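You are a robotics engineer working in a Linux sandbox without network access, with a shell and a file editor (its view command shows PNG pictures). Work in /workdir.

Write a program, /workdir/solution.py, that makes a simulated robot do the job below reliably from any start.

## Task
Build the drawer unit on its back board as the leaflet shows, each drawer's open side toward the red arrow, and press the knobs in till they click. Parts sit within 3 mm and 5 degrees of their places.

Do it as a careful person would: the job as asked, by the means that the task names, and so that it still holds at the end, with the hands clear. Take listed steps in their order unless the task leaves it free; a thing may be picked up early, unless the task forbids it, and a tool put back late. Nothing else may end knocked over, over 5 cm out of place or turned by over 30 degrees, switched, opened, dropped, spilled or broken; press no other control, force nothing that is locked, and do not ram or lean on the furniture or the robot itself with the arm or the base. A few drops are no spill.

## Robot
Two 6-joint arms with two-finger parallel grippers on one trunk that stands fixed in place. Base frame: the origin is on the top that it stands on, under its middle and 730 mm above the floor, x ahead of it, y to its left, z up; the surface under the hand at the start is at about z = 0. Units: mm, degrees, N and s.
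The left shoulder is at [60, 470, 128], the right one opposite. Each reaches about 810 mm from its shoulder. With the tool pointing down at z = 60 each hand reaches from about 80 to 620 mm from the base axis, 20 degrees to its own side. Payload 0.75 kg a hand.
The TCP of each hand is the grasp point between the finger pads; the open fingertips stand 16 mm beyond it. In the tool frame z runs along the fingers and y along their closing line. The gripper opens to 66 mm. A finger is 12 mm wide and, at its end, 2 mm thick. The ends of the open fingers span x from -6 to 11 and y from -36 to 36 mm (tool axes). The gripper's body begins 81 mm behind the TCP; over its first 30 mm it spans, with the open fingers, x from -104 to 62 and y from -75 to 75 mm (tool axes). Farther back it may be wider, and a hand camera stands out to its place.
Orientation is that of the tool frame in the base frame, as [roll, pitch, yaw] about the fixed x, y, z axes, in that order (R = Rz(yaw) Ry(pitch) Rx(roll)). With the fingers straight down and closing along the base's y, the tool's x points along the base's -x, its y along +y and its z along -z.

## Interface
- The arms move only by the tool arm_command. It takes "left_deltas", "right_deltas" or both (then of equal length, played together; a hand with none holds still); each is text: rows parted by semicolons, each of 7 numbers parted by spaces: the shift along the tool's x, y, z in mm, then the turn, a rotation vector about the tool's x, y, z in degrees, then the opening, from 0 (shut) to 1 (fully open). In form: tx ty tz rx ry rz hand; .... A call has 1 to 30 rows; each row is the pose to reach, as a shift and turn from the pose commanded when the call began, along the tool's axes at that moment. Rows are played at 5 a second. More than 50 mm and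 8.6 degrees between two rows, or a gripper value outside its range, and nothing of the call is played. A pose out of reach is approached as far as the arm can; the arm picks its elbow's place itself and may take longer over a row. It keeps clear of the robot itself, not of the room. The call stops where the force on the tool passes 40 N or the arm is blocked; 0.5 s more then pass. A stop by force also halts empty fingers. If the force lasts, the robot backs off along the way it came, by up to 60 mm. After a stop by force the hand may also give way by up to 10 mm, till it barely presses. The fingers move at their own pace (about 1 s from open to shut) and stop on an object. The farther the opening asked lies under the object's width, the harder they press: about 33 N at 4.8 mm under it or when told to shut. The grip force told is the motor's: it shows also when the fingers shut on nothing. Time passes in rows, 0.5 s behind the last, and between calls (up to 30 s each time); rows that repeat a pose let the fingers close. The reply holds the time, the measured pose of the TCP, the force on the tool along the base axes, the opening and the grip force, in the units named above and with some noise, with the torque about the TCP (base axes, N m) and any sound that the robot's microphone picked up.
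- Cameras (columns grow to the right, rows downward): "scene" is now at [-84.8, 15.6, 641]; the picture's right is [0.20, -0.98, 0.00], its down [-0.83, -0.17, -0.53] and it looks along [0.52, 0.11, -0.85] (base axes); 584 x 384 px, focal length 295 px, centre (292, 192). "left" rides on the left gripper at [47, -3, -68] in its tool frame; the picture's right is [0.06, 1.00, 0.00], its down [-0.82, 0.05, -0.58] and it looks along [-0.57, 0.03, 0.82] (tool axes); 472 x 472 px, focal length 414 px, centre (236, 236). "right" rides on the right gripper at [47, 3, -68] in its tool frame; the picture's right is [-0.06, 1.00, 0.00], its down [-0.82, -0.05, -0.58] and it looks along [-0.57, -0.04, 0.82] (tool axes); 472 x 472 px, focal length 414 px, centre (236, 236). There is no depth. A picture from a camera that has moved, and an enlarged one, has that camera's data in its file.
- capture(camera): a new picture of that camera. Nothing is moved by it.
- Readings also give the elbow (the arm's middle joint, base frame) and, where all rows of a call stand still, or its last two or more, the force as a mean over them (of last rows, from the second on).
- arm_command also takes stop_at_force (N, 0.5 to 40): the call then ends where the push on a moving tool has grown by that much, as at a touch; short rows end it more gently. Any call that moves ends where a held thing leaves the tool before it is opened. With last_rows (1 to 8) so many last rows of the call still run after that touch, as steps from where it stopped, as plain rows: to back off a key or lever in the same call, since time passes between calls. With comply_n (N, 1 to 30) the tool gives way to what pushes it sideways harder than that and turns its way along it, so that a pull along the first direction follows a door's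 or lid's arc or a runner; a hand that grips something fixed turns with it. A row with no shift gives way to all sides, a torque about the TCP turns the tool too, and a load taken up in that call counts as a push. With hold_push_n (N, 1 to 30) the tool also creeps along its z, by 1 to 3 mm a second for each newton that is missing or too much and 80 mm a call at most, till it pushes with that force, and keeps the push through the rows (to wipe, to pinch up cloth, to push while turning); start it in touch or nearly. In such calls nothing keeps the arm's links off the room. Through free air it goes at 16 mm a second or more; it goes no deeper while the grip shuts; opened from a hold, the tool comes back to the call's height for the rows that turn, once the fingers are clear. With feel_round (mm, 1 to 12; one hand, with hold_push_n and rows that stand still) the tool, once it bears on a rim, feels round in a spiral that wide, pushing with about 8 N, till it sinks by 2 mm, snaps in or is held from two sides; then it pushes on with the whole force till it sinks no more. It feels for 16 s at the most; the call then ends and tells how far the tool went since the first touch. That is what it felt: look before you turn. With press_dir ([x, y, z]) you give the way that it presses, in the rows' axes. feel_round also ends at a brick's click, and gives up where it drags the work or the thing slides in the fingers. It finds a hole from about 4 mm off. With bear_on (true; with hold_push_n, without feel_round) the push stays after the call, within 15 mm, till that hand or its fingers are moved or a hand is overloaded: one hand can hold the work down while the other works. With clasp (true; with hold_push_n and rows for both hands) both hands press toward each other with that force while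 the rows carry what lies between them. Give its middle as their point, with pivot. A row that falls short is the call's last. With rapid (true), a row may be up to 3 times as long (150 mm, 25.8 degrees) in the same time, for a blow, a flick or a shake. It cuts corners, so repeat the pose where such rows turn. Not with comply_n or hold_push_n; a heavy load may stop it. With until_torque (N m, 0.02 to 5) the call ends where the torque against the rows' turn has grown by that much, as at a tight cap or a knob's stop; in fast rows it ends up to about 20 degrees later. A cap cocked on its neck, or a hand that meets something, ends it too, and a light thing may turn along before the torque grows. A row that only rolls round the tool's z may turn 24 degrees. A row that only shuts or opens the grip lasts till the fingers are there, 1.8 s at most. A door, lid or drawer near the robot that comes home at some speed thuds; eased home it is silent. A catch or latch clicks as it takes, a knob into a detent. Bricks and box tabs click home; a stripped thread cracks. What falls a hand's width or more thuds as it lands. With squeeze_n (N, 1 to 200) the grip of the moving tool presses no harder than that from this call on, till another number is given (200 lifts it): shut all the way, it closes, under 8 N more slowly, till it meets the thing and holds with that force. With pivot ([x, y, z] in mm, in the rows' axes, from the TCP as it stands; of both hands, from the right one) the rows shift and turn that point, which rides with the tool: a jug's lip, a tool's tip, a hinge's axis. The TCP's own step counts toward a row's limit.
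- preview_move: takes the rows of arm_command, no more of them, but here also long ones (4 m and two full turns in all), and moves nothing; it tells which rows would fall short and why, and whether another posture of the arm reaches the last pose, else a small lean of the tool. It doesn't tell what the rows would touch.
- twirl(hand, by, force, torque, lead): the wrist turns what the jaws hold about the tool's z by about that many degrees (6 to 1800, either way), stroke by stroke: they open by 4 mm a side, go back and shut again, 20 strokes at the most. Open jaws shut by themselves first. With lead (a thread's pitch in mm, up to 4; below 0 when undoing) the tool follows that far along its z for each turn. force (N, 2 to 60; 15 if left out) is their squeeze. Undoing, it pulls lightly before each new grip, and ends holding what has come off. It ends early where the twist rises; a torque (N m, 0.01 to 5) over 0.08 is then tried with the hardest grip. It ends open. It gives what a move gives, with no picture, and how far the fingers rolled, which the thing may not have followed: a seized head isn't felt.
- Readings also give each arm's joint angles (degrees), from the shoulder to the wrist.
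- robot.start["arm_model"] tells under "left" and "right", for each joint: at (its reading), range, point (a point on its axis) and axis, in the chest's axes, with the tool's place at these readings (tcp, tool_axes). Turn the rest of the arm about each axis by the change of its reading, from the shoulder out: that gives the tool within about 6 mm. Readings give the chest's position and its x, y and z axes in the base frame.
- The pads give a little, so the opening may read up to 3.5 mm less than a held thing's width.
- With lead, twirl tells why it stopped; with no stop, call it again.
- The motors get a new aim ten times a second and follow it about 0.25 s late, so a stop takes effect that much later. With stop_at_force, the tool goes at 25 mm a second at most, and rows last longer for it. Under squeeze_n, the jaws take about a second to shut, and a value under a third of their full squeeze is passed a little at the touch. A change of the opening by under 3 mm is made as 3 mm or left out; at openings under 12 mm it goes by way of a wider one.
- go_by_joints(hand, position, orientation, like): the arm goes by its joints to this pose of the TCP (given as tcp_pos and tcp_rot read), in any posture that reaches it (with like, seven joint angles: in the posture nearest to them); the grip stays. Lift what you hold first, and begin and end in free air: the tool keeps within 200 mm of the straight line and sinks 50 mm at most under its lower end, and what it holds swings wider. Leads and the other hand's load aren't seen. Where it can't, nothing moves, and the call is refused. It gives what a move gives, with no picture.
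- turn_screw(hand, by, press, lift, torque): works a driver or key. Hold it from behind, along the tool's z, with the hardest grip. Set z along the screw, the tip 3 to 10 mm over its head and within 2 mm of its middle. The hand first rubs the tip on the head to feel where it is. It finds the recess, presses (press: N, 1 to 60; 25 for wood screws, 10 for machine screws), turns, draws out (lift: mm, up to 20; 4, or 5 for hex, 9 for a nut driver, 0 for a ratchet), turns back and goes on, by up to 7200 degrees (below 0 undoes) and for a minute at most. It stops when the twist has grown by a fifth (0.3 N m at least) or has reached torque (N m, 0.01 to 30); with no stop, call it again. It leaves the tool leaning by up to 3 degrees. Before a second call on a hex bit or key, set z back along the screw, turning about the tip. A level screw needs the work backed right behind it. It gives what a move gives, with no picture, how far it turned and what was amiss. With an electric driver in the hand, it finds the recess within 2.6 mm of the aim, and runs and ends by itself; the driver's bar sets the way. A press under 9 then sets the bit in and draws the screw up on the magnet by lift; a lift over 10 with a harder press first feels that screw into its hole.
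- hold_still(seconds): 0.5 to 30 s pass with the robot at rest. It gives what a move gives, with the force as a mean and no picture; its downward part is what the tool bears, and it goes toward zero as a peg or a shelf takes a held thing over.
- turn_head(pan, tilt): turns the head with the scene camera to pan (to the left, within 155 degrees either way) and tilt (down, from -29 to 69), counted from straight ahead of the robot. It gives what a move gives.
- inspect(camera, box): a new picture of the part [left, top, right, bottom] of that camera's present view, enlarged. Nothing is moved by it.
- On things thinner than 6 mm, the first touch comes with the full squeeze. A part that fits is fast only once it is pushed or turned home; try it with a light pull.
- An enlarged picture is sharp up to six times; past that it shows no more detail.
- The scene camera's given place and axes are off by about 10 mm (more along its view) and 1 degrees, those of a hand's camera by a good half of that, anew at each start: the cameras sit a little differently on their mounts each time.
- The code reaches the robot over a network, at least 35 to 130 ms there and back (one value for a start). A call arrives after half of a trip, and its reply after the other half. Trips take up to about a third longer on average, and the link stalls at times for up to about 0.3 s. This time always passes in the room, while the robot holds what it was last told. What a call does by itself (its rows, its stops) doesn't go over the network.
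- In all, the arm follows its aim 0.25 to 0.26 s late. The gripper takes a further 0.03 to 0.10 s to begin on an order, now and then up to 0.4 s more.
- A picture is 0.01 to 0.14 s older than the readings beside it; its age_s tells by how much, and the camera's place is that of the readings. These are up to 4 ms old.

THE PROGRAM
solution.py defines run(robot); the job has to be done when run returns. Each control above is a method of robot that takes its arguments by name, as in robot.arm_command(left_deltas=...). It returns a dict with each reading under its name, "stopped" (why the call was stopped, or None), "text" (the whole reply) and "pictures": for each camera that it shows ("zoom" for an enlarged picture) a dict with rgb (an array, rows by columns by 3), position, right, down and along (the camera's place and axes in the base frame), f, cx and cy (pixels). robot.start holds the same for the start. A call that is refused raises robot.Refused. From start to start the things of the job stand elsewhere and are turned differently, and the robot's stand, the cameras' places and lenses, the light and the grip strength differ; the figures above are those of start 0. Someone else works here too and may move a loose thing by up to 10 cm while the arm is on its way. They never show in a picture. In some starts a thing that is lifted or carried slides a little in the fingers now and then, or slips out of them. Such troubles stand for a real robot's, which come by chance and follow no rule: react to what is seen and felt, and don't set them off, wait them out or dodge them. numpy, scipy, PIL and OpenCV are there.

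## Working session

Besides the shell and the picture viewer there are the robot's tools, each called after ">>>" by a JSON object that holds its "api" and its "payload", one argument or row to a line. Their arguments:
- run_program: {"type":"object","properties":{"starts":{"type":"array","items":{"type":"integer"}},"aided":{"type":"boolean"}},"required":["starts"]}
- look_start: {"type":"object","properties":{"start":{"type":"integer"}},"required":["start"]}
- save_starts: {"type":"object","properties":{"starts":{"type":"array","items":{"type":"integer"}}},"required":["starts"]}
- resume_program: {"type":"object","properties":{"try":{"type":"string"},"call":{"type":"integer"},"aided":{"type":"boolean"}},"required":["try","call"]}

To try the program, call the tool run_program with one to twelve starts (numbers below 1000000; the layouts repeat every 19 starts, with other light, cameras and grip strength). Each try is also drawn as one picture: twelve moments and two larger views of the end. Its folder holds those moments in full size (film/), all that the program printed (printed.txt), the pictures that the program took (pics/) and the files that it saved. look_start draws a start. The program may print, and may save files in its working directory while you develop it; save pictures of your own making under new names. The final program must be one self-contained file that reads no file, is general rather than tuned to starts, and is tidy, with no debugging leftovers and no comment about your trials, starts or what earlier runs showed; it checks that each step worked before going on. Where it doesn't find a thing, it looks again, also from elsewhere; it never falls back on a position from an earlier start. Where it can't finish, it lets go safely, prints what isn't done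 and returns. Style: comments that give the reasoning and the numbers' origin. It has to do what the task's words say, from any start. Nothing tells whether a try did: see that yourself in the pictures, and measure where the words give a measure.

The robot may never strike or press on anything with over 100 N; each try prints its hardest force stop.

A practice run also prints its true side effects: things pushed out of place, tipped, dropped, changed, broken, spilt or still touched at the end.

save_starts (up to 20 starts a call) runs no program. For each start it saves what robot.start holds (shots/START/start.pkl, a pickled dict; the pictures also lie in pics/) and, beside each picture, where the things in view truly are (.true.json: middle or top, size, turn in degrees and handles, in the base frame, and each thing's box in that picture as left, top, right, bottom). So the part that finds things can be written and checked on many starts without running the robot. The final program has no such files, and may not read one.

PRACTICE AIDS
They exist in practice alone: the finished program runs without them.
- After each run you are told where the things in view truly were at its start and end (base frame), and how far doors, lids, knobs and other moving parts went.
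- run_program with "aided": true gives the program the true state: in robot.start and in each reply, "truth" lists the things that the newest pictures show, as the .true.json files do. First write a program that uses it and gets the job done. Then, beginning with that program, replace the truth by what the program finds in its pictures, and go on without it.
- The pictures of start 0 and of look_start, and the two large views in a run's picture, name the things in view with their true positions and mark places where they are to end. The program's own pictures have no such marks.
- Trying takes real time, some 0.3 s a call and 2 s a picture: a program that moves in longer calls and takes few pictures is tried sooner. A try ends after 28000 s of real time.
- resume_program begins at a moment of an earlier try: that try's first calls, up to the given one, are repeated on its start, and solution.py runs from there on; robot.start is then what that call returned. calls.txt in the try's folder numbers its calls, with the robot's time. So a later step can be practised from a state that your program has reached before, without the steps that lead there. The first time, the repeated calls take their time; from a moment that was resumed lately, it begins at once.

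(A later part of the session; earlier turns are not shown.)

```bash
cd /workdir && cat src/e_rig.py src/f_find.py
```

```text
# ---------------------------------------------------------------- the robot as a whole
class Trouble(Exception):
    """A step did not work."""


def clearance(points, things, enough=30.0):
    """The least distance from the points to the things' boxes; below 0 where they are inside."""
    for thing in things:
        local, boxes = apply(inv(thing.T), points), np.array(thing.shape.boxes)
        local = local[((local > boxes[:, 0].min(0) - enough) & (local < boxes[:, 1].max(0) + enough)).all(1)]
        if len(local):
            outside = np.maximum(boxes[:, :1] - local, local - boxes[:, 1:])
            enough = min(enough, (np.linalg.norm(np.maximum(outside, 0), axis=2) + np.minimum(outside.max(2), 0)).min())
    return enough


@lru_cache(maxsize=None)
def slides(step):
    """Ways in which a thing can move between the pads: along the tool's x and z, and round its y."""
    return np.array([shift(x * step, 0, z * step) @ turn(y=angle)
                     for x in range(-8, 9) for z in range(-6, 13) for angle in range(-27, 28, 3)])


class Rig:
    """Both arms and the cameras, and the things on the table that they have to keep clear of."""

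    def __init__(self, robot):
        self.robot = robot
        self.left, self.right = self.arms = [Arm(side, robot.start) for side in ("left", "right")]
        self.scene = View(robot.start["pictures"]["scene"])
        self.things = [Thing("pole", POLE, np.eye(4))]
        self.calibration = np.zeros(27)
        self.clicked = False

    def other(self, arm):
        return self.right if arm is self.left else self.left

    def besides(self, *things):
        return [each for each in self.things if each not in things]

    # ---- moving
    def send(self, arm, aims, **options):
        """Plays joint commands, and listens for a knob's click meanwhile."""
        aims = arm.spaced(aims)
        for part in np.array_split(aims, (len(aims) + 29) // 30):
            try:
                reply = self.robot.arm_command(**{arm.side + "_deltas": arm.rows(part)}, **options)
            except self.robot.Refused as refusal:
                reply = dict(self.robot.hold_still(seconds=0.5), stopped=str(refusal))
            cut = reply["stopped"] or ("out of reach" in reply["text"] and "a row was out of reach")
            for each in self.arms:
                each.read(reply, lost=each is arm and bool(cut))
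            self.clicked |= any(word in str(reply.get("heard")) for word in ("click", "snap"))
            if cut:
                raise Trouble("the %s arm stopped: %s" % (arm.side, cut))

    def move(self, arm, *goals, pace=1.0, settle=True):
        """Moves the tool along straight lines."""
        path = arm.path(goals, pace=pace)
        if path is None:
            raise Trouble("the %s hand can't reach a pose" % arm.side)
        self.send(arm, arm.aims(path, settle))

    def press(self, arm, steps):
        path = arm.pressing_path(steps)
        if path is None:
            raise Trouble("the %s hand can't reach a pose" % arm.side)
        self.send(arm, arm.aims(path, settle=False))

    def room(self, arm, q, opening, held=None, more=()):
        """How far the arm at some readings, with what it holds, stays from the table and the things."""
        hand, forearm, _ = arm.body(q, opening)
        points = [apply(hand.T, hand.shape.cloud()), apply(forearm.T, LINK.cloud(18))]
        if held:
            points.append(apply(hand.T @ held.T, held.shape.cloud()))
        points = np.concatenate(points)
        return min(clearance(points, [*self.things, *more]), points[:, 2].min() + 5)        # touching the mat does no harm

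    def travel(self, arm, goal, settle=True):
        """Swings the arm to a pose in free air, as high over the things between as it has to."""
        def room(q):
            return self.room(arm, q, max(arm.opening, arm.aim_opening * (not arm.held)), arm.held, other_hand)

        arm.trim, other_hand = arm.base, self.other(arm).blinds[:1]
        q = arm.reach(goal)
        if q is not None:
            ends = room(arm.q) - 2, room(q) - 2
            for margin, hump in ((m, h) for m in (25, 10) for h in (0, 3, 6, 10, 15, 22, 30)):
                path = arm.swing(q, hump)
                path = [arm.q] + [each for a, b in zip([arm.q] + path, path) for each in ((a + b) / 2, b)]
                # The margin asked for grows by 3 mm a half row from what there is at either end.
                if all(room(each) > min(margin, ends[0] + 3 * k - 6, ends[1] + 3 * (len(path) - k) - 9)
                       for k, each in enumerate(path)):
                    self.send(arm, arm.aims(path[2::2], settle))
                    return
        raise Trouble("the %s arm has no free way" % arm.side)

    def park(self, arm):
        """Takes the arm out of the other's way and out of the scene camera's sight of the work."""
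        spot = shift(*arm.shoulder + [240, 0, 132])
        if np.linalg.norm(arm.tool[:3, 3] - spot[:3, 3]) > 50:
            self.travel(arm, spot @ DOWN)

    def grip(self, arm, opening, rows=6, **options):
        arm.aim_opening = opening
        self.send(arm, [arm.aim_for(arm.q)] * rows, **options)

    # ---- looking
    def hand_view(self, arm):
        view = View(self.robot.capture(camera=arm.side)["pictures"][arm.side])
        if not arm.looked:          # the pictures of the start were taken on the move
            arm.mount = arm.given_mount = inv(arm.reading) @ view.given
            arm.looked = True
        # The picture tells the camera's pose by the readings at that moment, more finely than a move's reply.
        slopes, miss = arm.toward(arm.q, view.given @ inv(arm.given_mount))
        arm.q = arm.q + np.linalg.solve(slopes.T @ slopes + 1e-4 * np.eye(6), slopes.T @ miss)
        view.T = arm.tool @ arm.mount
        return view

    def scene_view(self, points, margin=3):
        """An enlarged scene picture that holds the points."""
        pixels = self.scene.project(points)
        low = np.clip(pixels.min(0) - margin, 0, self.scene.size - 20)
        high = np.clip(pixels.max(0) + margin, low + 20, self.scene.size)
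        reply = self.robot.inspect(camera="scene", box=[int(v) for v in (*low, *high)])
        # Enlarged more than to about 0.6 mm a pixel, faint edges are too soft to be found.
        return View(shrunk(reply["pictures"]["zoom"], 1100), self.scene.T)

    def measure(self, arm, loose=(), scene=True, trials=(), pressed=False):
        """Fits things near the hand, the held thing and the hand's own error to fresh pictures; gives if all were found.

        loose: pairs of a thing and how far it may be off, as a step in its frame.
        trials: other poses to try for the last of them. A held thing is tried as if it had slid between the pads.
        pressed: the held thing has just been pushed down, so it won't have sunk between them.
        """
        views = [self.hand_view(arm)]
        things, slacks = [thing for thing, _ in loose], [slack for _, slack in loose]
        pad = arm.tool @ shift(*PAD - [0, 0, 6])
        if arm.held:
            size = np.ptp(arm.held.shape.corners(), axis=0).max()
            things.append(arm.load)
            slacks.append((2, 0.5, 2, 0.7, max(1.5, 130 / size), 0.7))      # between the pads a thing slides and swivels
            trials = pad @ slides(min(2.5, size / 26)) @ inv(pad) @ arm.load.T
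        if scene:
            views.append(self.scene_view(np.concatenate([t.corners for t in things]), margin=8))
        blinds = [t for t in self.besides(*things) if t.name != "leaflet"
                  and np.linalg.norm(t.T[:2, 3] - things[0].T[:2, 3]) < 250] + arm.blinds
        # The calibration leaves 1 to 2 mm and a quarter degree.
        spread = np.r_[1.2, 1.2, 1.5, 0.5, 0.5, 0.5, np.ravel(slacks)]

        def attempt(last, reaches):
            starts = [Thing(t.name, t.shape, T) for t, T in zip(things, [t.T for t in things[:-1]] + [last])]

            @lru_cache(maxsize=1)
            def poses(*x):
                steps = np.zeros(len(spread))
                steps[spread > 0] = x
                error, *steps = [from_step(step) for step in steps.reshape(-1, 6)]
                found = [t.T @ step for t, step in zip(starts, steps)]
                if arm.held:
                    found[-1] = pad @ error @ steps[-1] @ inv(pad) @ last
                return [pad @ error @ inv(pad) @ views[0].T, self.scene.T] + found

            fit = Fit([(view, t.shape, lambda x, i=i, k=k: (poses(*x)[i], poses(*x)[2 + k]),
                        blinds + [o for o in starts if o is not t])
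                       for k, t in enumerate(starts) for i, view in enumerate(views)], spread[spread > 0], reaches)
            hits, expected = (counts.reshape(len(things), -1).sum(1) for counts in (fit.hits, fit.expected))
            # A fit that is far from what was expected has to be clearly better.
            moved = np.linalg.norm(apply(last, things[-1].shape.corners()) - things[-1].corners, axis=1).mean()
            surprise = ((fit.x / fit.spread) ** 2).sum() + (moved / 1.5) ** 2
            sunk = things[-1].corners[:, 2].mean() - apply(poses(*fit.x)[-1], things[-1].shape.corners())[:, 2].mean()
            merit = fit.merit - 3 * np.log1p(surprise / 4) - 3 * pressed * max(0.0, sunk - 1.5)
            note('  measure', [t.name for t in things], fit.hits, fit.expected, fit.x, round(merit))
            return merit, hits / np.maximum(expected, 20), poses(*fit.x)

        results = [attempt(things[-1].T, reaches) for reaches in ((5, 4, 2.5, 1.5), (14, 11, 8, 6, 4, 2.5, 1.5))]
        if len(trials) and (not loose or max(shares[-1] for _, shares, _ in results) < 0.85):
            results += [attempt(T, (8, 6, 4, 2.5, 1.5)) for T in likeliest(views, things[-1], trials, blinds + things[:-1])]
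        _, shares, (camera, _, *found) = max(results, key=lambda result: result[0])
        if shares.min() < 0.55:
            return False
        if arm.held and arm.held.shape is KNOB:         # its spin about its own axis doesn't show
            found[-1] = found[-1] @ turn(z=-heading(inv(arm.load.T) @ found[-1]))
        arm.trim = camera @ inv(views[0].T) @ arm.trim
        for thing, T in zip(things, found):
            thing.T = T
        if arm.held:
            arm.held.T = inv(arm.tool) @ found[-1]
            note('  held', to_step(arm.held.T @ self.taken.grip.T))
        return True

    # ---- calibrating
    def looking_at(self, arm, point, turned, height):
        """The upright tool pose at a height from which the hand's camera sees a point just above the fingers."""
        x, y, _ = point - arm.shoulder
        tool = turn(z=np.degrees(np.arctan2(y, x)) + turned) @ DOWN
        camera = tool @ arm.given_mount
        sight = camera[:3, :3] @ unit([0, -0.12, 1])
        return shift(*(point + sight * (height + camera[2, 3] - point[2]) / sight[2] - camera[:3, 3])) @ tool

    def fit_fingers(self, arm, view):
        """Where the camera sits on the hand, from the fingers in its picture."""
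        fingers = finger_shape(arm.opening)
        points, along = visible_edges(view, arm.given_mount, fingers, np.eye(4))
        trials = np.array([shift(x, y) for x in range(-18, 19) for y in range(-18, 19)])
        found = []
        for ahead in range(-30, 31, 2):
            relatives = shift(z=ahead) @ trials @ inv(arm.given_mount)
            scores = edge_scores(view, relatives, points[::3], along[::3], 2.0)
            found.append((scores.max(), inv(relatives[scores.argmax()])))
        fits = [(Fit([(view, fingers, lambda x: (mount @ from_step(x), np.eye(4)), ())], [5, 5, 5, 0.8, 0.8, 0.8]), mount)
                for _, mount in sorted(found, key=lambda f: -f[0])[:5]]
        fit, mount = max(fits, key=lambda f: f[0].share)
        note('  fingers', fit.share, to_step(inv(arm.given_mount) @ mount @ from_step(fit.x)))
        if fit.share > 0.8:
            arm.finger_fits.append((mount @ from_step(fit.x), fit.covariance))

    def sight(self, arm):
        """Takes a hand picture of the things and calibrates with it; gives whether they were found."""
        view = self.hand_view(arm)
        if len(arm.finger_fits) < 2:
            self.fit_fingers(arm, view)
            self.calibrate()
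            view.T = arm.tool @ arm.mount
        things = [t for t in self.things if t.name not in ("pole", "leaflet", "rack")
                  and view.shows(view.project(apply(t.T, t.shape.samples[::9, :3]))).mean() > 0.1]
        # Uncalibrated, the camera may point 6 degrees off and stand 30 mm off, which makes 130 pixels.
        for start in aim_view(view, things, arm.blinds, 130 if len(arm.sightings) < 2 else 60) if things else ():
            camera = lru_cache(maxsize=1)(lambda *x: start @ from_step(x))
            links = [(view, t.shape, lambda x, t=t: (camera(*x), t.T), [o for o in things if o is not t] + arm.blinds)
                     for t in things]
            fit = Fit(links, [15, 15, 15, 4, 4, 4], (20, 16, 13, 10, 7, 4, 2.5, 1.5))
            note('  sight', arm.side, fit.share, fit.hits.sum(), to_step(inv(camera(*fit.x)) @ view.T))
            if fit.share > 0.65 and fit.hits.sum() > 200:
                arm.sightings.append((arm.q, camera(*fit.x), fit.covariance))
                self.calibrate()
                return True
        return False

    def calibrate(self):
        """The robot's place, the joints' offsets and the cameras' mounts that explain all sightings best."""
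        slack = np.diag([0.5, 0.5, 0.5, 0.1, 0.1, 0.1]) ** 2        # what play in the joints leaves unexplained
        # By the interface: 10 mm and a degree for the scene camera, 2 to 6 degrees at a hand, half the first for a mount.
        spread = np.r_[12, 12, 1, [2, 0.8, 1, 2, 1.5, 3, 6, 6, 10, 0.6, 0.6, 0.6] * 2]

        def whitened(seen, reckoned, covariance):
            return np.linalg.solve(np.linalg.cholesky(covariance), to_step(inv(seen) @ reckoned))

        def misses(x):
            self.calibration, parts = x, [x / spread]
            for arm, own in zip(self.arms, x[3:].reshape(2, 12)):
                arm.base = arm.trim = flat(*x[:3])
                arm.offsets, arm.mount = own[:6], arm.given_mount @ from_step(own[6:])
                parts += [whitened(mount, arm.mount, covariance + slack / 9) for mount, covariance in arm.finger_fits]
                parts += [whitened(camera, arm.tool_at(q) @ arm.mount, covariance + slack) for q, camera, covariance in arm.sightings]
            return np.concatenate(parts)

        x = least_squares(misses, self.calibration, max_nfev=6).x
        r = misses(least_squares(misses, x, loss="cauchy", f_scale=3, max_nfev=8).x)
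        note('  calibration', self.calibration[:3], self.left.offsets, self.right.offsets, abs(r[27:]).max(initial=0))
        self.things[0].T = self.left.base


# ---------------------------------------------------------------- finding things in a picture
def best_of(view, shape, poses, others=()):
    """The share and pose of the best fit among some poses."""
    return max([settle(view, shape, T, others) for T in poses], key=lambda fit: fit[0], default=(0.0, None))


def inside(point, thing, margin=0.0):
    """Whether a point lies over a thing's footprint."""
    corners, local = thing.shape.corners(), apply(inv(thing.T), point)
    return ((local > corners.min(0) - margin) & (local < corners.max(0) + margin))[:2].all()


def find_drawers(view, others, wanted, closer):
    """Drawers that stand on their backs; closer(points) gives a better view. The hole tells a front's way round."""
    def free(T):
        return not any(inside(T[:3, 3], thing, 20 * (thing.name != "drawer")) for thing in others + drawers) \
            and not hidden(apply(T, [[0, 0, FRONT_TOP]]), view.T[:3, 3], others)[0]

    def either_way(view, poses):
        return best_of(view, DRAWER_FRONT, [T @ turn(z=yaw) for T in poses for yaw in (0, 180)])

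    drawers = []
    poses = search(view, DRAWER_FRONT, shift(280, -20), (320, 380), np.arange(0, 360, 12), 4, count=60, apart=30)
    for share, T in sorted((either_way(view, [T]) for T in list(filter(free, poses))[:20]), key=lambda fit: -fit[0])[:wanted + 4]:
        if len(drawers) < wanted and share > 0.5 and free(T):
            near = closer(apply(T, DRAWER.corners()))
            share, T = either_way(near, [T] + search(near, DRAWER_FRONT, T, (16, 16), np.arange(0, 360, 5), 2, count=2, apart=5))
            note('  front', share, T[:2, 3])
            if share > 0.72 and free(T) and settle(near, DRAWER, T, others + drawers, (2, 1.5))[0] > 0.65:
                drawers.append(Thing("drawer", DRAWER, T))
                drawers[-1].view = near
    for drawer in drawers:
        drawer.colour = shade(drawer.view, drawer, others + [each for each in drawers if each is not drawer])
        del drawer.view
    return drawers


def shade(view, drawer, others):
    """A front's colour, if clear, by its rim beside the pale wall under it. Glare can whiten the face, but not the rim."""
    ratios, eye = [], view.T[:3, 3]
    # Of the open side only the walls' edges show, so it serves only where no other side does.
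    for yaw, depth, along in ((90, 28.5, 19), (-90, 28.5, 19), (180, 23.5, 23), (0, 23.5, 26)):
        side = drawer.T @ turn(z=yaw)
        if unit(eye - apply(side, [0, 0, 82])) @ side[:3, 1] > 0.12 and (yaw or not ratios):
            rim, wall = (apply(side, [[x, y, z] for x in np.linspace(-along, along, 7 if yaw else 2)])
                         for y, z in ((depth + 2.1, 81), (depth + 0.1, 45)))
            free = ~hidden(wall, eye, others)
            ratios += list((view.colours(view.project(rim)).sum(1) / view.colours(view.project(wall)).sum(1))[free])
    ratio = np.median(ratios) if ratios else np.nan
    note('  shade', float(ratio))
    return "dark" if ratio < 0.62 else "pale" if ratio > 0.74 else None


def strange(view, things):
    """The pixels that show neither the green mat nor a known thing."""
    red, green, blue = np.moveaxis(cv2.GaussianBlur(view.rgb, (0, 0), 1.5), -1, 0)
    mask = ((red > green - 3) & (red > blue - 3) & (red > 40)).astype(np.uint8)
    for thing in things:
        for box in thing.corners.reshape(-1, 8, 3):
            if apply(inv(view.T), box)[:, 2].min() > 20:
                cv2.fillConvexPoly(mask, cv2.convexHull(view.project(box).astype(np.int32)), 0)
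    return cv2.morphologyEx(mask, cv2.MORPH_OPEN, np.ones((7, 7)))


def find_fallen(views, shape, tilts, level, point, others, blinds):
    """The pose of a thing that has come to rest within 17 cm of a point, or None. blinds: what else hides it in each view.

    It is sought with each of the tilts, on a level; then the best poses are fitted freely to all the views.
    """
    middle, fits = shift(*(shape.corners().min(0) + shape.corners().max(0)) / 2), []

    def fitted(T, chosen, reaches):
        @lru_cache(maxsize=1)
        def poses(*x):      # a hand's camera may be off by a millimetre or two
            return [views[0].T] + [shift(*x[6:]) @ view.T for view in views[1:]], T @ middle @ from_step(x[:6]) @ inv(middle)
        fit = Fit([(views[k], shape, lambda x, k=k: (poses(*x)[0][k], poses(*x)[1]), others + blinds[k]) for k in chosen],
                  [10] * 6 + [1.5] * 3, reaches)
        return fit.merit, fit.hits.sum() / max(60, fit.expected.sum()), poses(*fit.x)[1]

    grid = point * [1, 1, 0] + np.mgrid[-170:171:4, -170:171:4, :1].reshape(3, -1).T
    for k, view in enumerate(views):
        mask = strange(view, others)
        view.heed = cv2.dilate(mask, np.ones((11, 11)))
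        pixels = view.project(grid + [0, 0, 35])
        inside = view.shows(pixels)
        spots = grid[inside][cv2.dilate(mask, np.ones((35, 35)))[tuple(pixels[inside].astype(int).T[::-1])] > 0]
        if not len(spots):
            continue
        centre, rests = spots.mean(0), [tilt @ inv(middle) for tilt in tilts]
        poses = [flat(*centre[:2], yaw, level - apply(rest, shape.corners())[:, 2].min()) @ rest
                 for rest in rests for yaw in range(0, 360, 8)]
        scores, starts = scan(view, shape, poses, spots - centre, 5), []
        for best in np.argsort(-scores.max(1))[:100]:
            T = shift(*spots[scores[best].argmax()] - centre) @ poses[best]
            if len(starts) < 10 and all(abs(apply(T, shape.corners()) - apply(each, shape.corners())).max() > 16 for each in starts):
                starts.append(T)
        singles = sorted((fitted(T, [k], (12, 9, 6, 4, 2.5, 1.5)) for T in starts), key=lambda fit: -fit[0])
        # The ways round that look nearly alike are told apart by all the views together.
        fits += [fitted(T @ middle @ flip @ inv(middle), range(len(views)), (12, 9, 6, 4, 2.5, 1.5))
                 for _, _, T in singles[:2] for flip in (np.eye(4), turn(x=180), turn(y=180), turn(z=180))]
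    solid = [thing for thing in others if thing.shape is not RAILS]         # the rails' slots aren't in their shape
    fits = [fit for fit in fits if fit[1] > 0.7 and clearance(apply(fit[2], shape.cloud()), solid) > -4]
    note('  fallen', [(round(fit[0]), round(fit[1], 2)) for fit in sorted(fits, key=lambda fit: -fit[0])][:6])
    return max(fits, key=lambda fit: fit[0])[2] if fits else None


def brass(rgb):
    """Brass is a far deeper yellow than any of the woods."""
    red, green, blue = np.moveaxis(rgb + 1.0, -1, 0)
    return (blue < 0.42 * red) & (green > 0.55 * red) & (green < 1.05 * red) & (red > 35)


def level_under(spot, things):
    """The height of the highest top over a spot of the table."""
    tops = [0.0]
    for thing in things:
        x, y, _ = apply(inv(thing.T), spot)
        tops += [thing.T[2, 3] + high[2] for low, high in thing.shape.boxes if low[0] < x < high[0] and low[1] < y < high[1]]
    return max(tops)


# How a knob may rest: the turn of its axis from upright, the height of its neck, and the share of its edges to be found.
# It lies on its head's side or tipped onto its peg; a fallen one may have its peg up, on something or in the air.
KNOB_RESTS = [(90, 9, 0.5), (70, 8.5, 0.65), (115, 12, 0.7), (140, 13, 0.7), (180, 11, 0.7)]


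def find_knobs(view, others, blinds):
    """Knobs that stand in their strip's holes, or rest on the table, the strip or the unit."""
    found, pixel = [], np.linalg.norm(view.on_level(view.size / 2, 0) - view.T[:3, 3]) / view.f
    mask = brass(cv2.GaussianBlur(view.rgb, (0, 0), 1.0))
    for (middle, area, _), level in product(blobs(mask, 50 / pixel ** 2), (0, 17, BACK_THICK + FRONT_TOP)):
        reach = [np.sqrt(area) * pixel * 0.6 + 4] * 2
        for tilt, height, least in KNOB_RESTS + [(0, 8, 0.5)] * (level == 17):
            spot = view.on_level(middle, level + height + 5 * (tilt == 0)) * [1, 1, 0]
            if abs(level_under(spot, others) - level) < 2:
                T, yaws = shift(*spot + [0, 0, level + height]) @ turn(y=-tilt), np.arange(0, 360, 15) if tilt % 180 else [0]
                for T in search(view, KNOB_ABOUT_NECK, T, reach, yaws, 1.5, count=4 if least == 0.5 else 2, apart=4):
                    share, T = settle(view, KNOB_ABOUT_NECK, T, others + blinds, (4, 2.5, 1.5))
                    if share > max(least, 0.7 * (level > 0 and tilt > 0)):
                        found.append((share - 0.3 * least, T @ shift(z=-15)))
    knobs = []
    for share, T in sorted(found, key=lambda f: -f[0]):
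        if not any(same_knob(knob.T, T) for knob in knobs):
            knobs.append(Thing("knob", KNOB, T))
            knobs[-1].share = share
    return knobs


def same_knob(first, second):
    """Whether two poses have their heads, which are 18 mm thick, in one place."""
    return np.linalg.norm(apply(first, [0, 0, 20]) - apply(second, [0, 0, 20])) < 16
```

```bash
cd /workdir && cat src/g_kinds.py src/h_survey.py
```

```text
# ---------------------------------------------------------------- how each kind of part is held and put in
Grip = namedtuple("Grip", "cost T width opening")       # T: the tool in the part's frame


def grips(point, depth, width, gap, tilts, flips=(0, 180), cost=0.0, lean_cost=0.4):
    """Grips across a part's y, the fingertips `depth` beyond a point and open by `gap` on each side.

    Leaning the hand lengthens the arm's reach, but takes room: each degree off the first tilt has a cost.
    """
    return [Grip(cost + lean_cost * abs(tilt - tilts[0]),
                 shift(*point) @ turn(y=tilt) @ turn(z=flip) @ DOWN @ shift(*[0, 0, depth] - PAD),
                 width, min(width + 2 * gap, FULL_OPENING)) for tilt in tilts for flip in flips]


TILTS = (0, 10, -10, 20, -20, 30, -30, 40, -40)


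def board_grips(thickness, top, depth, offsets):
    return [grip for x in offsets
            for grip in grips((x, 0, top - depth), 0, thickness, 7, TILTS, cost=0.3 * (abs(x) - abs(offsets[0])))]


# A drawer is held by its front: across its height, deep and with the jaws wide or, in a tight spot, less deep and narrow;
# else across its width.
DRAWER_TILTS = TILTS + (50, -50, 60, -60)
DRAWER_GRIPS = [grip._replace(T=turn(z=yaw) @ grip.T)
                for yaw, width, depth, gap, cost in ((0, 51, 18, 7.5, 0), (0, 51, 13, 7.5, 6), (0, 51, 13, 4, 12), (90, 61, 13, 2.5, 20))
                for grip in grips((0, 0, FRONT_TOP - depth), 0, width, gap, DRAWER_TILTS, cost=cost)]
# One that has fallen may have to be laid elsewhere first: by its middle out of a tight spot, by its back if that is up.
DRAWER_GRIPS += [grip._replace(T=turn(z=yaw) @ grip.T)
                 for yaw, width, z, tilts in ((90, 57, 45, (90, -90, 70, -70)), (0, 47, 45, (90, -90)), (90, 57, 18, (135, -135, 150, -150)))
                 for grip in grips((0, 0, z), 0, width, 4.5, tilts, cost=60, lean_cost=0)]
DRAWER_RESTS = [np.eye(4)] + [shift(z=depth) @ turn(x=90) @ turn(z=yaw) @ shift(z=-44) for yaw, depth in ((0, 24.5), (180, 24.5), (90, 29.5), (-90, 29.5))]

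# A knob that is held at 45 degrees to its axis can be taken lying and put in standing; the hand's camera is then on
# the side of the head, since the other side of the hand is too bulky to go near the table. The grips across it serve
# mainly to fetch a knob from a tight spot: by the head, by the neck, or end to end. The last are for one on its head.
KNOB_GRIPS = grips((0, 0, 20), 4.5, 18, 6, (45, 40, 50, 30, 15), (0,))
for gap, cost in ((6, 8), (3, 12)):
    KNOB_GRIPS += grips((0, 0, 20), 5, 18, gap, (90, 75, 105), cost=cost, lean_cost=0.1) \
        + grips((0, 0, 2), 5, 12, gap, (90,), cost=cost + 10) + grips((0, 0, 13), 5, KNOB_TOP, gap, (90,), (90, -90), cost + 6)
KNOB_GRIPS += grips((0, 0, 18), 4, 18, 6, (135, 150, 120), cost=25)


class Kind:
    """A kind of part that goes straight down into a slot, cell or hole with half a millimetre of play.

    The arm is good to about 1 mm only. So the part is leant until one lower corner leads, that corner is dipped
    well inside the opening and drawn against its walls, and the part is righted about it while the walls guide it.
    An entry is a list of phases, with a fresh look after each, and a phase is a list of rows. A row is: that corner's
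    shift along and across the part (from its place, outward) and its height over the rim; the roll and pitch; how far
    the other end trails across; the push along, across and up in N; where the push acts (1 at the corner, -1 at the
    other end); and the rows of time that the step takes.

    rim, pauses, drops: the heights over its seat at which the part enters, at which it is looked at on its way
    down, and from which it may be left to slide home where the fingers have no room to follow.
    """

    def __init__(self, name, shape, half, rim, entry, grips, pauses=(), drops=(0,), sides=(1, -1), rests=(np.eye(4),)):
        self.name, self.shape, self.half, self.rim, self.entry = name, shape, half, rim, entry
        self.pauses, self.drops = pauses, drops
        self.corners = [np.array([i * half[0], j * half[1], 0]) for i in (1, -1) for j in sides]
        self.grips = sorted(grips, key=lambda grip: grip.cost)
        self.rests = rests              # how it is set down on the table; the first way is the proper one

    def step(self, target, corner, along, across, up, roll=0, pitch=0, trail=0, push=(0, 0, 0), where=0, rows=1):
        """The part's pose for an entry row, with the push, its point and the rows."""
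        i, j = np.sign(corner[:2])
        T = target @ shift(*(corner + [i * along, j * across, self.rim + up])) \
            @ turn(z=i * j * np.degrees(trail / (2 * self.half[0]))) @ turn(y=i * pitch) @ turn(x=-j * roll) @ shift(*-corner)
        return T, target[:3, :3] @ (np.array(push) * [i, j, 1]), apply(T, corner * [where, 1, 1]), rows

    def level(self, height, push=(0, 0, -1), rows=1):
        """The row that holds the part straight over its seat."""
        return 0, 0, height - self.rim, 0, 0, 0, push, 0, rows

    def height(self, offset):
        """How high the part's highest lower corner is, from its pose as seen from its seat."""
        return max(apply(offset, [corner, -corner])[:, 2].max() for corner in self.corners)

    def fault(self, phase, offset, corner):
        """0 if a phase of the entry has worked; else by how much to shift it along, outward, at the next try."""
        along, across, up = (apply(offset, corner) - corner) * [*np.sign(corner[:2]), 1] - [0, 0, self.rim]
        if phase < len(self.entry) - 1:
            # The corner has stayed on top of the wall, or has gone down beside the notch and on past it.
            return -1.3 if up > -1.2 else 1.3 if across > 2.2 else 0
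        return 0.8 * (self.height(offset) > self.rim - 2.5)        # the other end has stayed on top

    def alike(self, T):
        """The poses that look the same as T. A lying knob may be gripped aslant, to keep one finger off a wall."""
        if self.shape is not KNOB:
            return [T]
        if abs(T[2, 2]) > 0.9:
            return [T @ turn(z=spin) for spin in range(0, 360, 30)]
        upward = T @ turn(z=np.degrees(np.arctan2(T[2, 1], T[2, 0])))
        return [upward @ turn(z=spin) for spin in (0, 20, -20)]


# Rolled by 12 degrees, a 12 mm board wedges 3.6 mm deep in its groove, with both lower edges under the rim.
GROOVE_ENTRY = [[(-5, -4.5, 4, 12, 4, 0, (0, 0, 0), 1, 3),
                 (-5, -4, -2.5, 12, 4, 0, (0, 0, -1), 1, 3),
                 (-4, 0, -3.5, 10, 4, 0, (0, 1.2, -2), 1, 3),
                 (-3, 0, -4.5, 0, 4, 0, (0, 1.2, -2), 1, 5),
                 (0, 0, -4.5, 0, 3.5, 0, (1, 1.2, -2), 1, 3),
                 (0, 0, -6, 0, 0, 0, (1, 0.8, -2), 1, 5),
                 (0, 0, -8, 0, 0, 0, (0.3, 0, -4), 0, 3),
                 (0, 0, -8, 0, 0, 0, (0, 0, -4), 0, 2)]]


def notch_entry(half, roll, pitch, out, push):
    """Into two notches, one end after the other; between them the leading end goes `out` and presses by `push`.

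    The first touch swivels a long board between the pads, so it is looked at again before the other end goes down.
    """
    # Where it is pushed outward, the corner starts farther in, and is rolled less so as to slide freely in its notch.
    aside, inset, eased, deep = 0.75 * half + 0.3, 1.4 + 0.7 * push, roll - 3 * push, 2.7 + push
    # The corner is dipped without a push, since in free air a newton moves the soft arm by 3 to 4 mm.
    return [[(-inset, -aside, 3, roll, pitch, 0, (0, 0, 0), 1, 2),
             (-inset, -aside, -3, roll, pitch, 0, (0, 0, 0), 1, 4),
             (-1.4, -aside / 2, -deep, roll, pitch, 0, (0.3 * push, 0.2, -0.7), 1, 2),
             (push - 1.4, 0, -deep, eased, pitch, 0, (push, 1, -1), 1, 3)],
            [(out, 0, -deep, eased, pitch * 0.6, aside * 0.7, (push, 0.7, -0.7), 1, 3),
             (out, 0, -2.7, eased, 0.3, aside * 0.7, (push, 0.7, -1), 0.3, 3),
             (out, 0, -2.7, eased, -0.2, 0, (push, 1.3, -1.5), -0.3, 3),
             (out, 0, -4, 0, 0, 0, (push, 1, -1.5), 0, 6)]
            + [(out / 2, 0, -6, 0, 0, 0, (push, side, -1), -0.4, 3) for side in (-1, 1)]
            + [(0, 0, -9, 0, 0, 0, (0, 0, -0.5), 0, 3)]]


# Leant by 10 degrees both ways, a drawer's other corners stay 3 mm over the rim while the first is drawn to the walls.
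CELL_ENTRY = [[(-3, -3, 4, 10, 9, 0, (0, 0, 0), 1, 3),
               (-3, -3, -5.5, 10, 9, 0, (0, 0, 0), 1, 3),
               (0, 0, -5.5, 10, 9, 0, (0.9, 0.9, 0), 1, 4),
               (0, 0, -5.5, 9, 8, 0, (0.9, 0.9, 0), 1, 2),
               (0, 0, -6.5, 0, 0, 0, (0.8, 0.8, -0.5), 1, 7),
               (0.5, 0.5, -11, 0, 0, 0, (0, 0, -0.5), 0, 3)]]

# A hole is countersunk, so a peg finds it by itself from 2 mm off; it is drawn round a small circle to find it from more.
HOLE_ENTRY = [[(0, 0, 2, 0, 0, 0, (0, 0, 0), 0, 3), (0, 0, -3, 0, 0, 0, (0, 0, -1), 0, 3)]
              + [(0, 0, -4, 0, 0, 0, (x, y, -2), 0, 1) for x, y in ((1, 0), (0, 1), (-1, 0), (0, -1), (1, 0))]
              + [(0, 0, -6, 0, 0, 0, (0, 0, -3), 0, 4)]]

# A side board leans outward at a touch, so what goes between the two is shifted by a third of a notch's depth;
# the cross boards stand fast. These lead with their inner edge, since a push outward would tip a side board.
SIDES = Kind("side board", SIDE_BOARD, (71, 6), GROOVE_DEPTH, GROOVE_ENTRY, board_grips(12, 83, 32, (0, 14, -14, 28, -28, 42, -42)))
CROSSES = Kind("cross board", CROSS_BOARD, (96.5, 6), 83, notch_entry(6, 12, 3.5, 1.2, 0),
               board_grips(12, 83, 32, (0, 20, -20)), (45, 25), (0, 5), sides=(1,))
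LONGS = Kind("long divider", LONG_DIVIDER, (96.5, 3), WALL_TOP, notch_entry(3, 15, 3.5, 1.2, 0),
             board_grips(6, 75, 32, (0,)), (40, 20), (0, 8, 16))
# A short divider's slot meets the long one's 37 mm over its seat. It is held over that slot, since a push beside it
# tips the whole frame, and so has to be let go before the fingers come down on the long divider.
SHORTS = Kind("short divider", SHORT_DIVIDER, (54.5, 3), WALL_TOP, notch_entry(3, 15, 5, 0, 0.9),
              board_grips(6, 75, 24, (0,)), (41, 32.5), (27, 31))
# A drawer is let go while the fingers are still clear of its neighbours' fronts, and slides down by itself.
DRAWERS = Kind("drawer", DRAWER, (28.5, 23.5), WALL_TOP, CELL_ENTRY, DRAWER_GRIPS, drops=(6, 12, 18, 24), rests=DRAWER_RESTS)
KNOBS = Kind("knob", KNOB, (3, 3), PEG, HOLE_ENTRY, KNOB_GRIPS, drops=(0, 3), sides=(1,), rests=[LYING])
KINDS = {kind.name: kind for kind in (SIDES, CROSSES, LONGS, SHORTS, DRAWERS, KNOBS)}

# The back board is drawn over the table by a strip between a groove and its edge, with one finger in the groove.
BACK_GRIPS = [grip._replace(T=turn(z=yaw) @ grip.T)
              for yaw, inner, outer, aside in ((0, 63.25, 105, 60), (180, 63.25, 80, 60), (90, 105.25, 115, 30), (-90, 105.25, 115, 30))
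              for x in (0, aside, -aside)
              for grip in grips((x, (inner + outer) / 2, -5), 0, outer - inner, 3.5, TILTS[:7], cost=0.1 * abs(x))]

# The leaflet's steps 2 to 7. Each place comes with all the ways round in which a part may take it.
Step = namedtuple("Step", "kind places colour", defaults=[None])
CELLS = [("dark" if (column + row) % 2 == 0 else "pale", shift(64 * (column - 1), 27 - 54 * row))
         for row in (0, 1) for column in (0, 1, 2)]
STEPS = [Step(SIDES, [flat(s * SIDE_X, 0, 90 * s, -GROOVE_DEPTH)]) for s in (1, -1)] \
    + [Step(CROSSES, [flat(0, s * CROSS_Y, 90 + 90 * s, -GROOVE_DEPTH)]) for s in (1, -1)] \
    + [Step(LONGS, [flat(0, 0, yaw) for yaw in (0, 180)])] \
    + [Step(SHORTS, [flat(s * DIVIDER_X, 0, yaw) for yaw in (90, -90)]) for s in (1, -1)] \
    + [Step(DRAWERS, [cell], colour) for colour, cell in CELLS] \
    + [Step(KNOBS, KNOBS.alike(cell @ shift(0, HOLE_Y, FRONT_TOP - PEG))) for _, cell in CELLS]


# ---------------------------------------------------------------- knowing what is where
def region(x, y, z):
    return np.array([[i, j, k] for i in x for j in y for k in z], float)


class Bench(Rig):
    """Finds the things on the table, and finds them again when they have been moved."""

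    def __init__(self, robot):
        super().__init__(robot)
        self.unit, self.done, self.todo = None, [], list(STEPS)
        self.lost = []                      # the parts that have got away, where they were last seen
        self.left_at = None                 # the arm and the place where the present step's part may have been let go

    def holder(self):
        return next((arm for arm in self.arms if arm.held), None)

    def named(self, name):
        return [thing for thing in self.things if thing.name == name]

    def nearest_arm(self, point):
        return min((arm for arm in self.arms if not arm.held), key=lambda arm: np.linalg.norm(point - arm.shoulder))

    def left_over(self, kind, colour=None):
        """How many parts of a kind are still to be taken up."""
        return sum(step.kind is kind and colour in (None, step.colour) for step in self.todo[bool(self.holder() or self.left_at):])

    def missing(self, kind):
        return max(0, self.left_over(kind) - len(self.named(kind.name)))

    def prepare(self):
        self.robot.turn_head(pan=0, tilt=58)
        for arm in self.arms[::-1]:
            self.park(arm)
        self.scene = View(self.robot.capture(camera="scene")["pictures"]["scene"])
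        self.find_back_board()
        self.find_fixtures()
        self.find_drawers()
        strip = self.named("strip")[0].T[:3, 3]
        drawers = np.mean([each.T[:3, 3] for each in self.named("drawer")] + [strip] * 3, axis=0)
        self.learn(self.right, [drawers + [0, 0, 30], strip + [0, -60, 0]])
        self.learn(self.left, [apply(self.unit.T, [0, 12, 0]), self.named("cross board")[0].T[:3, 3] + [40, 0, 50]])
        self.find_drawers()

    def find_back_board(self):
        """Finds the back board, and by its known size the scene camera's true height and lean."""
        for T in search(self.scene, BACK_BOARD, flat(290, 50, 0, BACK_THICK), (240, 380), np.arange(0, 360, 6), 7, count=3):
            view = self.scene_view(apply(T, BACK_BOARD.corners()), margin=12)
            T = settle(view, BACK_BOARD, T, reaches=(16, 12, 8, 5))[1]
            fit = Fit([(view, BACK_BOARD, lambda x: (view.T @ from_step(x), T), ())], [10, 10, 20, 1.5, 1.5, 1.5],
                      (10, 7, 4, 2.5, 1.5))
            note('back board', fit.share, T[:2, 3], heading(T), fit.x)
            if fit.share > 0.75:
                self.scene.T = view.T @ from_step(fit.x)
                self.unit = Thing("unit", BACK_BOARD, T)
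                self.things.append(self.unit)
                return
        raise Trouble("the back board isn't to be seen")

    def find_fixtures(self):
        for name, shape, T, reach in (("rack", RACK, shift(330, 330), (150, 270)),
                                      ("leaflet", LEAFLET, shift(520, 50) @ LEAFLET_LEAN, (90, 280)),
                                      ("tray", TRAY, shift(330, -420), (120, 220)),
                                      ("strip", STRIP, shift(330, -250), (120, 220))):
            poses = search(self.scene, shape, T, reach, np.arange(-9, 9.1, 1.5), 4, count=3, apart=15)
            share, T = best_of(self.scene, shape, poses)
            if share > 0.5 and name != "leaflet":
                share, T = settle(self.scene_view(apply(T, shape.corners()), margin=6), shape, T)
            note(name, share, T[:2, 3], heading(T))
            if share > 0.5 and name == "rack":
                self.things += [Thing(name, RAILS, T)] + [Thing(*board, T @ place) for board, place in zip(RACK_ORDER, RACK_PLACES)]
            elif share > 0.5:
                self.things.append(Thing(name, shape, T))

    def look_from(self, arm, point, turned, height):
        """Brings a hand's camera over a point; gives whether there is room and reach for that."""
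        tool = self.looking_at(arm, point, turned, height)
        q = arm.reach(tool)
        if q is None or arm.stretch(tool) > FULL_STRETCH - 10 or self.room(arm, q, FULL_OPENING) < 25:
            return False
        self.park(self.other(arm))
        arm.aim_opening = FULL_OPENING
        self.travel(arm, tool)
        return True

    def learn(self, arm, points):
        """Calibrates an arm: it looks at the first point from three sides, and once at each further one."""
        for point, wanted in zip(points, range(3, 9)):
            for turned in (0, 60, -60, 30, -30, 90, -90):
                if len(arm.sightings) < wanted and self.look_from(arm, point, turned, 200):
                    self.sight(arm)
        if len(arm.sightings) < 2:
            raise Trouble("the %s hand's camera doesn't find the things" % arm.side)

    def still_there(self, thing):
        """Looks for a thing where it was; gives whether it was found."""
        view, others = self.scene_view(thing.corners, margin=8), self.besides(thing) + self.left.blinds + self.right.blinds
        share, T = max((settle(view, thing.shape, thing.T, others, reaches) for reaches in ((4, 2.5, 1.5), (10, 7, 4, 2.5, 1.5))),
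                       key=lambda fit: fit[0])
        note('again', thing.name, share, to_step(inv(thing.T) @ T))
        if share > 0.7:
            thing.T = T
        return share > 0.7

    def find_unit(self):
        """Looks for the unit where it was, and up to 12 cm round there."""
        unit = self.unit
        if not self.still_there(unit):
            view = self.scene_view(unit.corners, margin=60)
            share, T = best_of(view, unit.shape, search(view, unit.shape, unit.T, (120, 120), np.arange(-60, 61, 4), 4, 3, 12))
            if share < 0.4:
                raise Trouble("the unit isn't to be seen")
            view = self.scene_view(apply(T, unit.shape.corners()), margin=8)
            unit.T = settle(view, unit.shape, T, self.besides(unit), (8, 5, 3, 1.5))[1]

    def find_part(self, part):
        """Looks round where a board or a drawer was, from the head and from above; gives whether it was found."""
        for arm in self.arms:
            self.park(arm)
        point = part.corners.mean(0) * [1, 1, 0] + [0, 0, 30]
        views = [self.scene_view(point + region((-170, 170), (-170, 170), (-30, 60)))]
        arm, blinds = self.nearest_arm(point), [self.left.blinds + self.right.blinds]
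        if any(self.look_from(arm, point, turned, height) for height in (230, 180) for turned in (0, 60, -60)):
            views.append(self.hand_view(arm))
            blinds.append(arm.blinds)
        if part.shape is DRAWER:
            tilts, level = [turn(*axis * angle) for axis in np.eye(3)[:2] for angle in range(0, 181, 15)], 0
        else:
            tilts, level = [turn(x=angle) for angle in range(-90, 91, 15)], RAIL_TOP / 2
        T = find_fallen(views, part.shape, tilts, level, point, self.things, blinds)
        if T is None:
            return False
        if part.shape in (SIDE_BOARD, CROSS_BOARD) and T[2, 2] < 0:         # these are alike at both edges
            T = T @ shift(z=83) @ turn(y=180)
        part.T, part.fallen = T, part.shape is not DRAWER or lean(T) > 4 or abs(T[2, 3]) > 5
        if not part.fallen:
            part.T = flat(*T[:2, 3], heading(T))
            part.colour = shade(views[0], part, self.things + blinds[0]) or part.colour
        note('found', part.name, part.T[:3, 3], lean(T), part.colour)
        self.things.append(part)
        return True

    def find_drawers(self):
        """While some are missing: the whole table, then its quarters, enlarged more, and then through the hands' cameras."""
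        quarters = [(x, y) for x in ((-20, 310), (230, 570)) for y in ((-330, 30), (-50, 300))]
        for x, y in [((-20, 570), (-250, 250))] + quarters:
            if self.missing(DRAWERS):
                for arm in self.arms:
                    self.park(arm)
                view = self.scene_view(region(x, y, (0, 90)))
                self.things += find_drawers(view, list(self.things), self.missing(DRAWERS), self.scene_view)
        for point in region((150, 300, 450), (-170, 0, 170), [FRONT_TOP]):
            arm = self.nearest_arm(point)
            if self.missing(DRAWERS) and arm.sightings and any(self.look_from(arm, point, 0, height) for height in (260, 200)):
                view = self.hand_view(arm)
                self.things += find_drawers(view, self.things + arm.blinds, self.missing(DRAWERS), lambda points: view)
        # Where one colour is complete, those whose colour isn't clear have the other.
        for colour, rest in (("dark", "pale"), ("pale", "dark")):
            if sum(each.colour == colour for each in self.named("drawer")) == self.left_over(DRAWERS, colour):
                for each in self.named("drawer"):
                    each.colour = each.colour or rest
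        note('drawers', [(d.T[:2, 3].round(), round(heading(d.T)), d.colour) for d in self.named("drawer")])

    def find_knobs(self):
        """The scene camera shows where there is brass; a hand's camera, from near by, how each knob lies."""
        self.things = self.besides(*self.named("knob"))
        for arm in self.arms:
            self.park(arm)
        strip, points = self.named("strip")[0].T, []
        for corners in (apply(strip, region((-150, 190), (-120, 30), (0, 30))), region((40, 560), (-350, 400), (0, 30))):
            view = self.scene_view(corners)
            least = 60 * (view.f / 750) ** 2        # a quarter of a knob's head
            points += [view.on_level(middle, 15) for middle, _, _ in blobs(brass(cv2.GaussianBlur(view.rgb, (0, 0), 0.7)), least)]
        points = [(point, 90) for point in points if not any(inside(point, each, 3) for each in self.things if each.name in ("tray", "unit"))]
        # Then where the scene camera can't see them: behind the strip, and round where one has fallen.
        points += [(point, 90) for point in apply(strip, [[x, -35, 15] for x in (-110, 0, 110)])]
        points += [(part.T[:3, 3] * [1, 1, 0] + [x, y, 15], 200) for part in self.lost if part.shape is KNOB
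                   for x, y in ((0, 0), (110, 0), (-110, 0), (0, 110), (0, -110))]
        note('brass', [np.round(point[:2]).tolist() for point, _ in points])
        looked = []
        for point, height in points:
            if not self.missing(KNOBS):
                break
            if any(inside(point, each, 3) for each in self.named("knob")) or any(np.linalg.norm(point - each) < 25 for each in looked):
                continue
            looked.append(point)
            arm = self.nearest_arm(point)
            if any(self.look_from(arm, point, turned, height + more) for more in (0, 80) for turned in (0, 90, -90)):
                for knob in find_knobs(self.hand_view(arm), self.besides(*self.named("knob")), arm.blinds):
                    if not any(same_knob(knob.T, each.T) for each in self.named("knob")):
                        note('  knob', knob.T[:3, 3], knob.T[:3, 2], knob.share)
                        self.things.append(knob)

    def lose(self, thing):
        self.things = self.besides(thing)
        self.lost.append(thing)

    def survey(self):
        """Looks at all that may have been moved. Knobs are looked for when they are needed."""
        for arm in self.arms:
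            self.park(arm)
        self.find_unit()
        self.things = self.besides(*self.named("knob"))
        for thing in list(self.things):
            if thing.name in KINDS and not self.still_there(thing):
                self.lose(thing)
        self.lost = [part for part in self.lost
                     if part.shape is KNOB or self.missing(KINDS[part.name]) and not self.find_part(part)]
        self.find_drawers()
```

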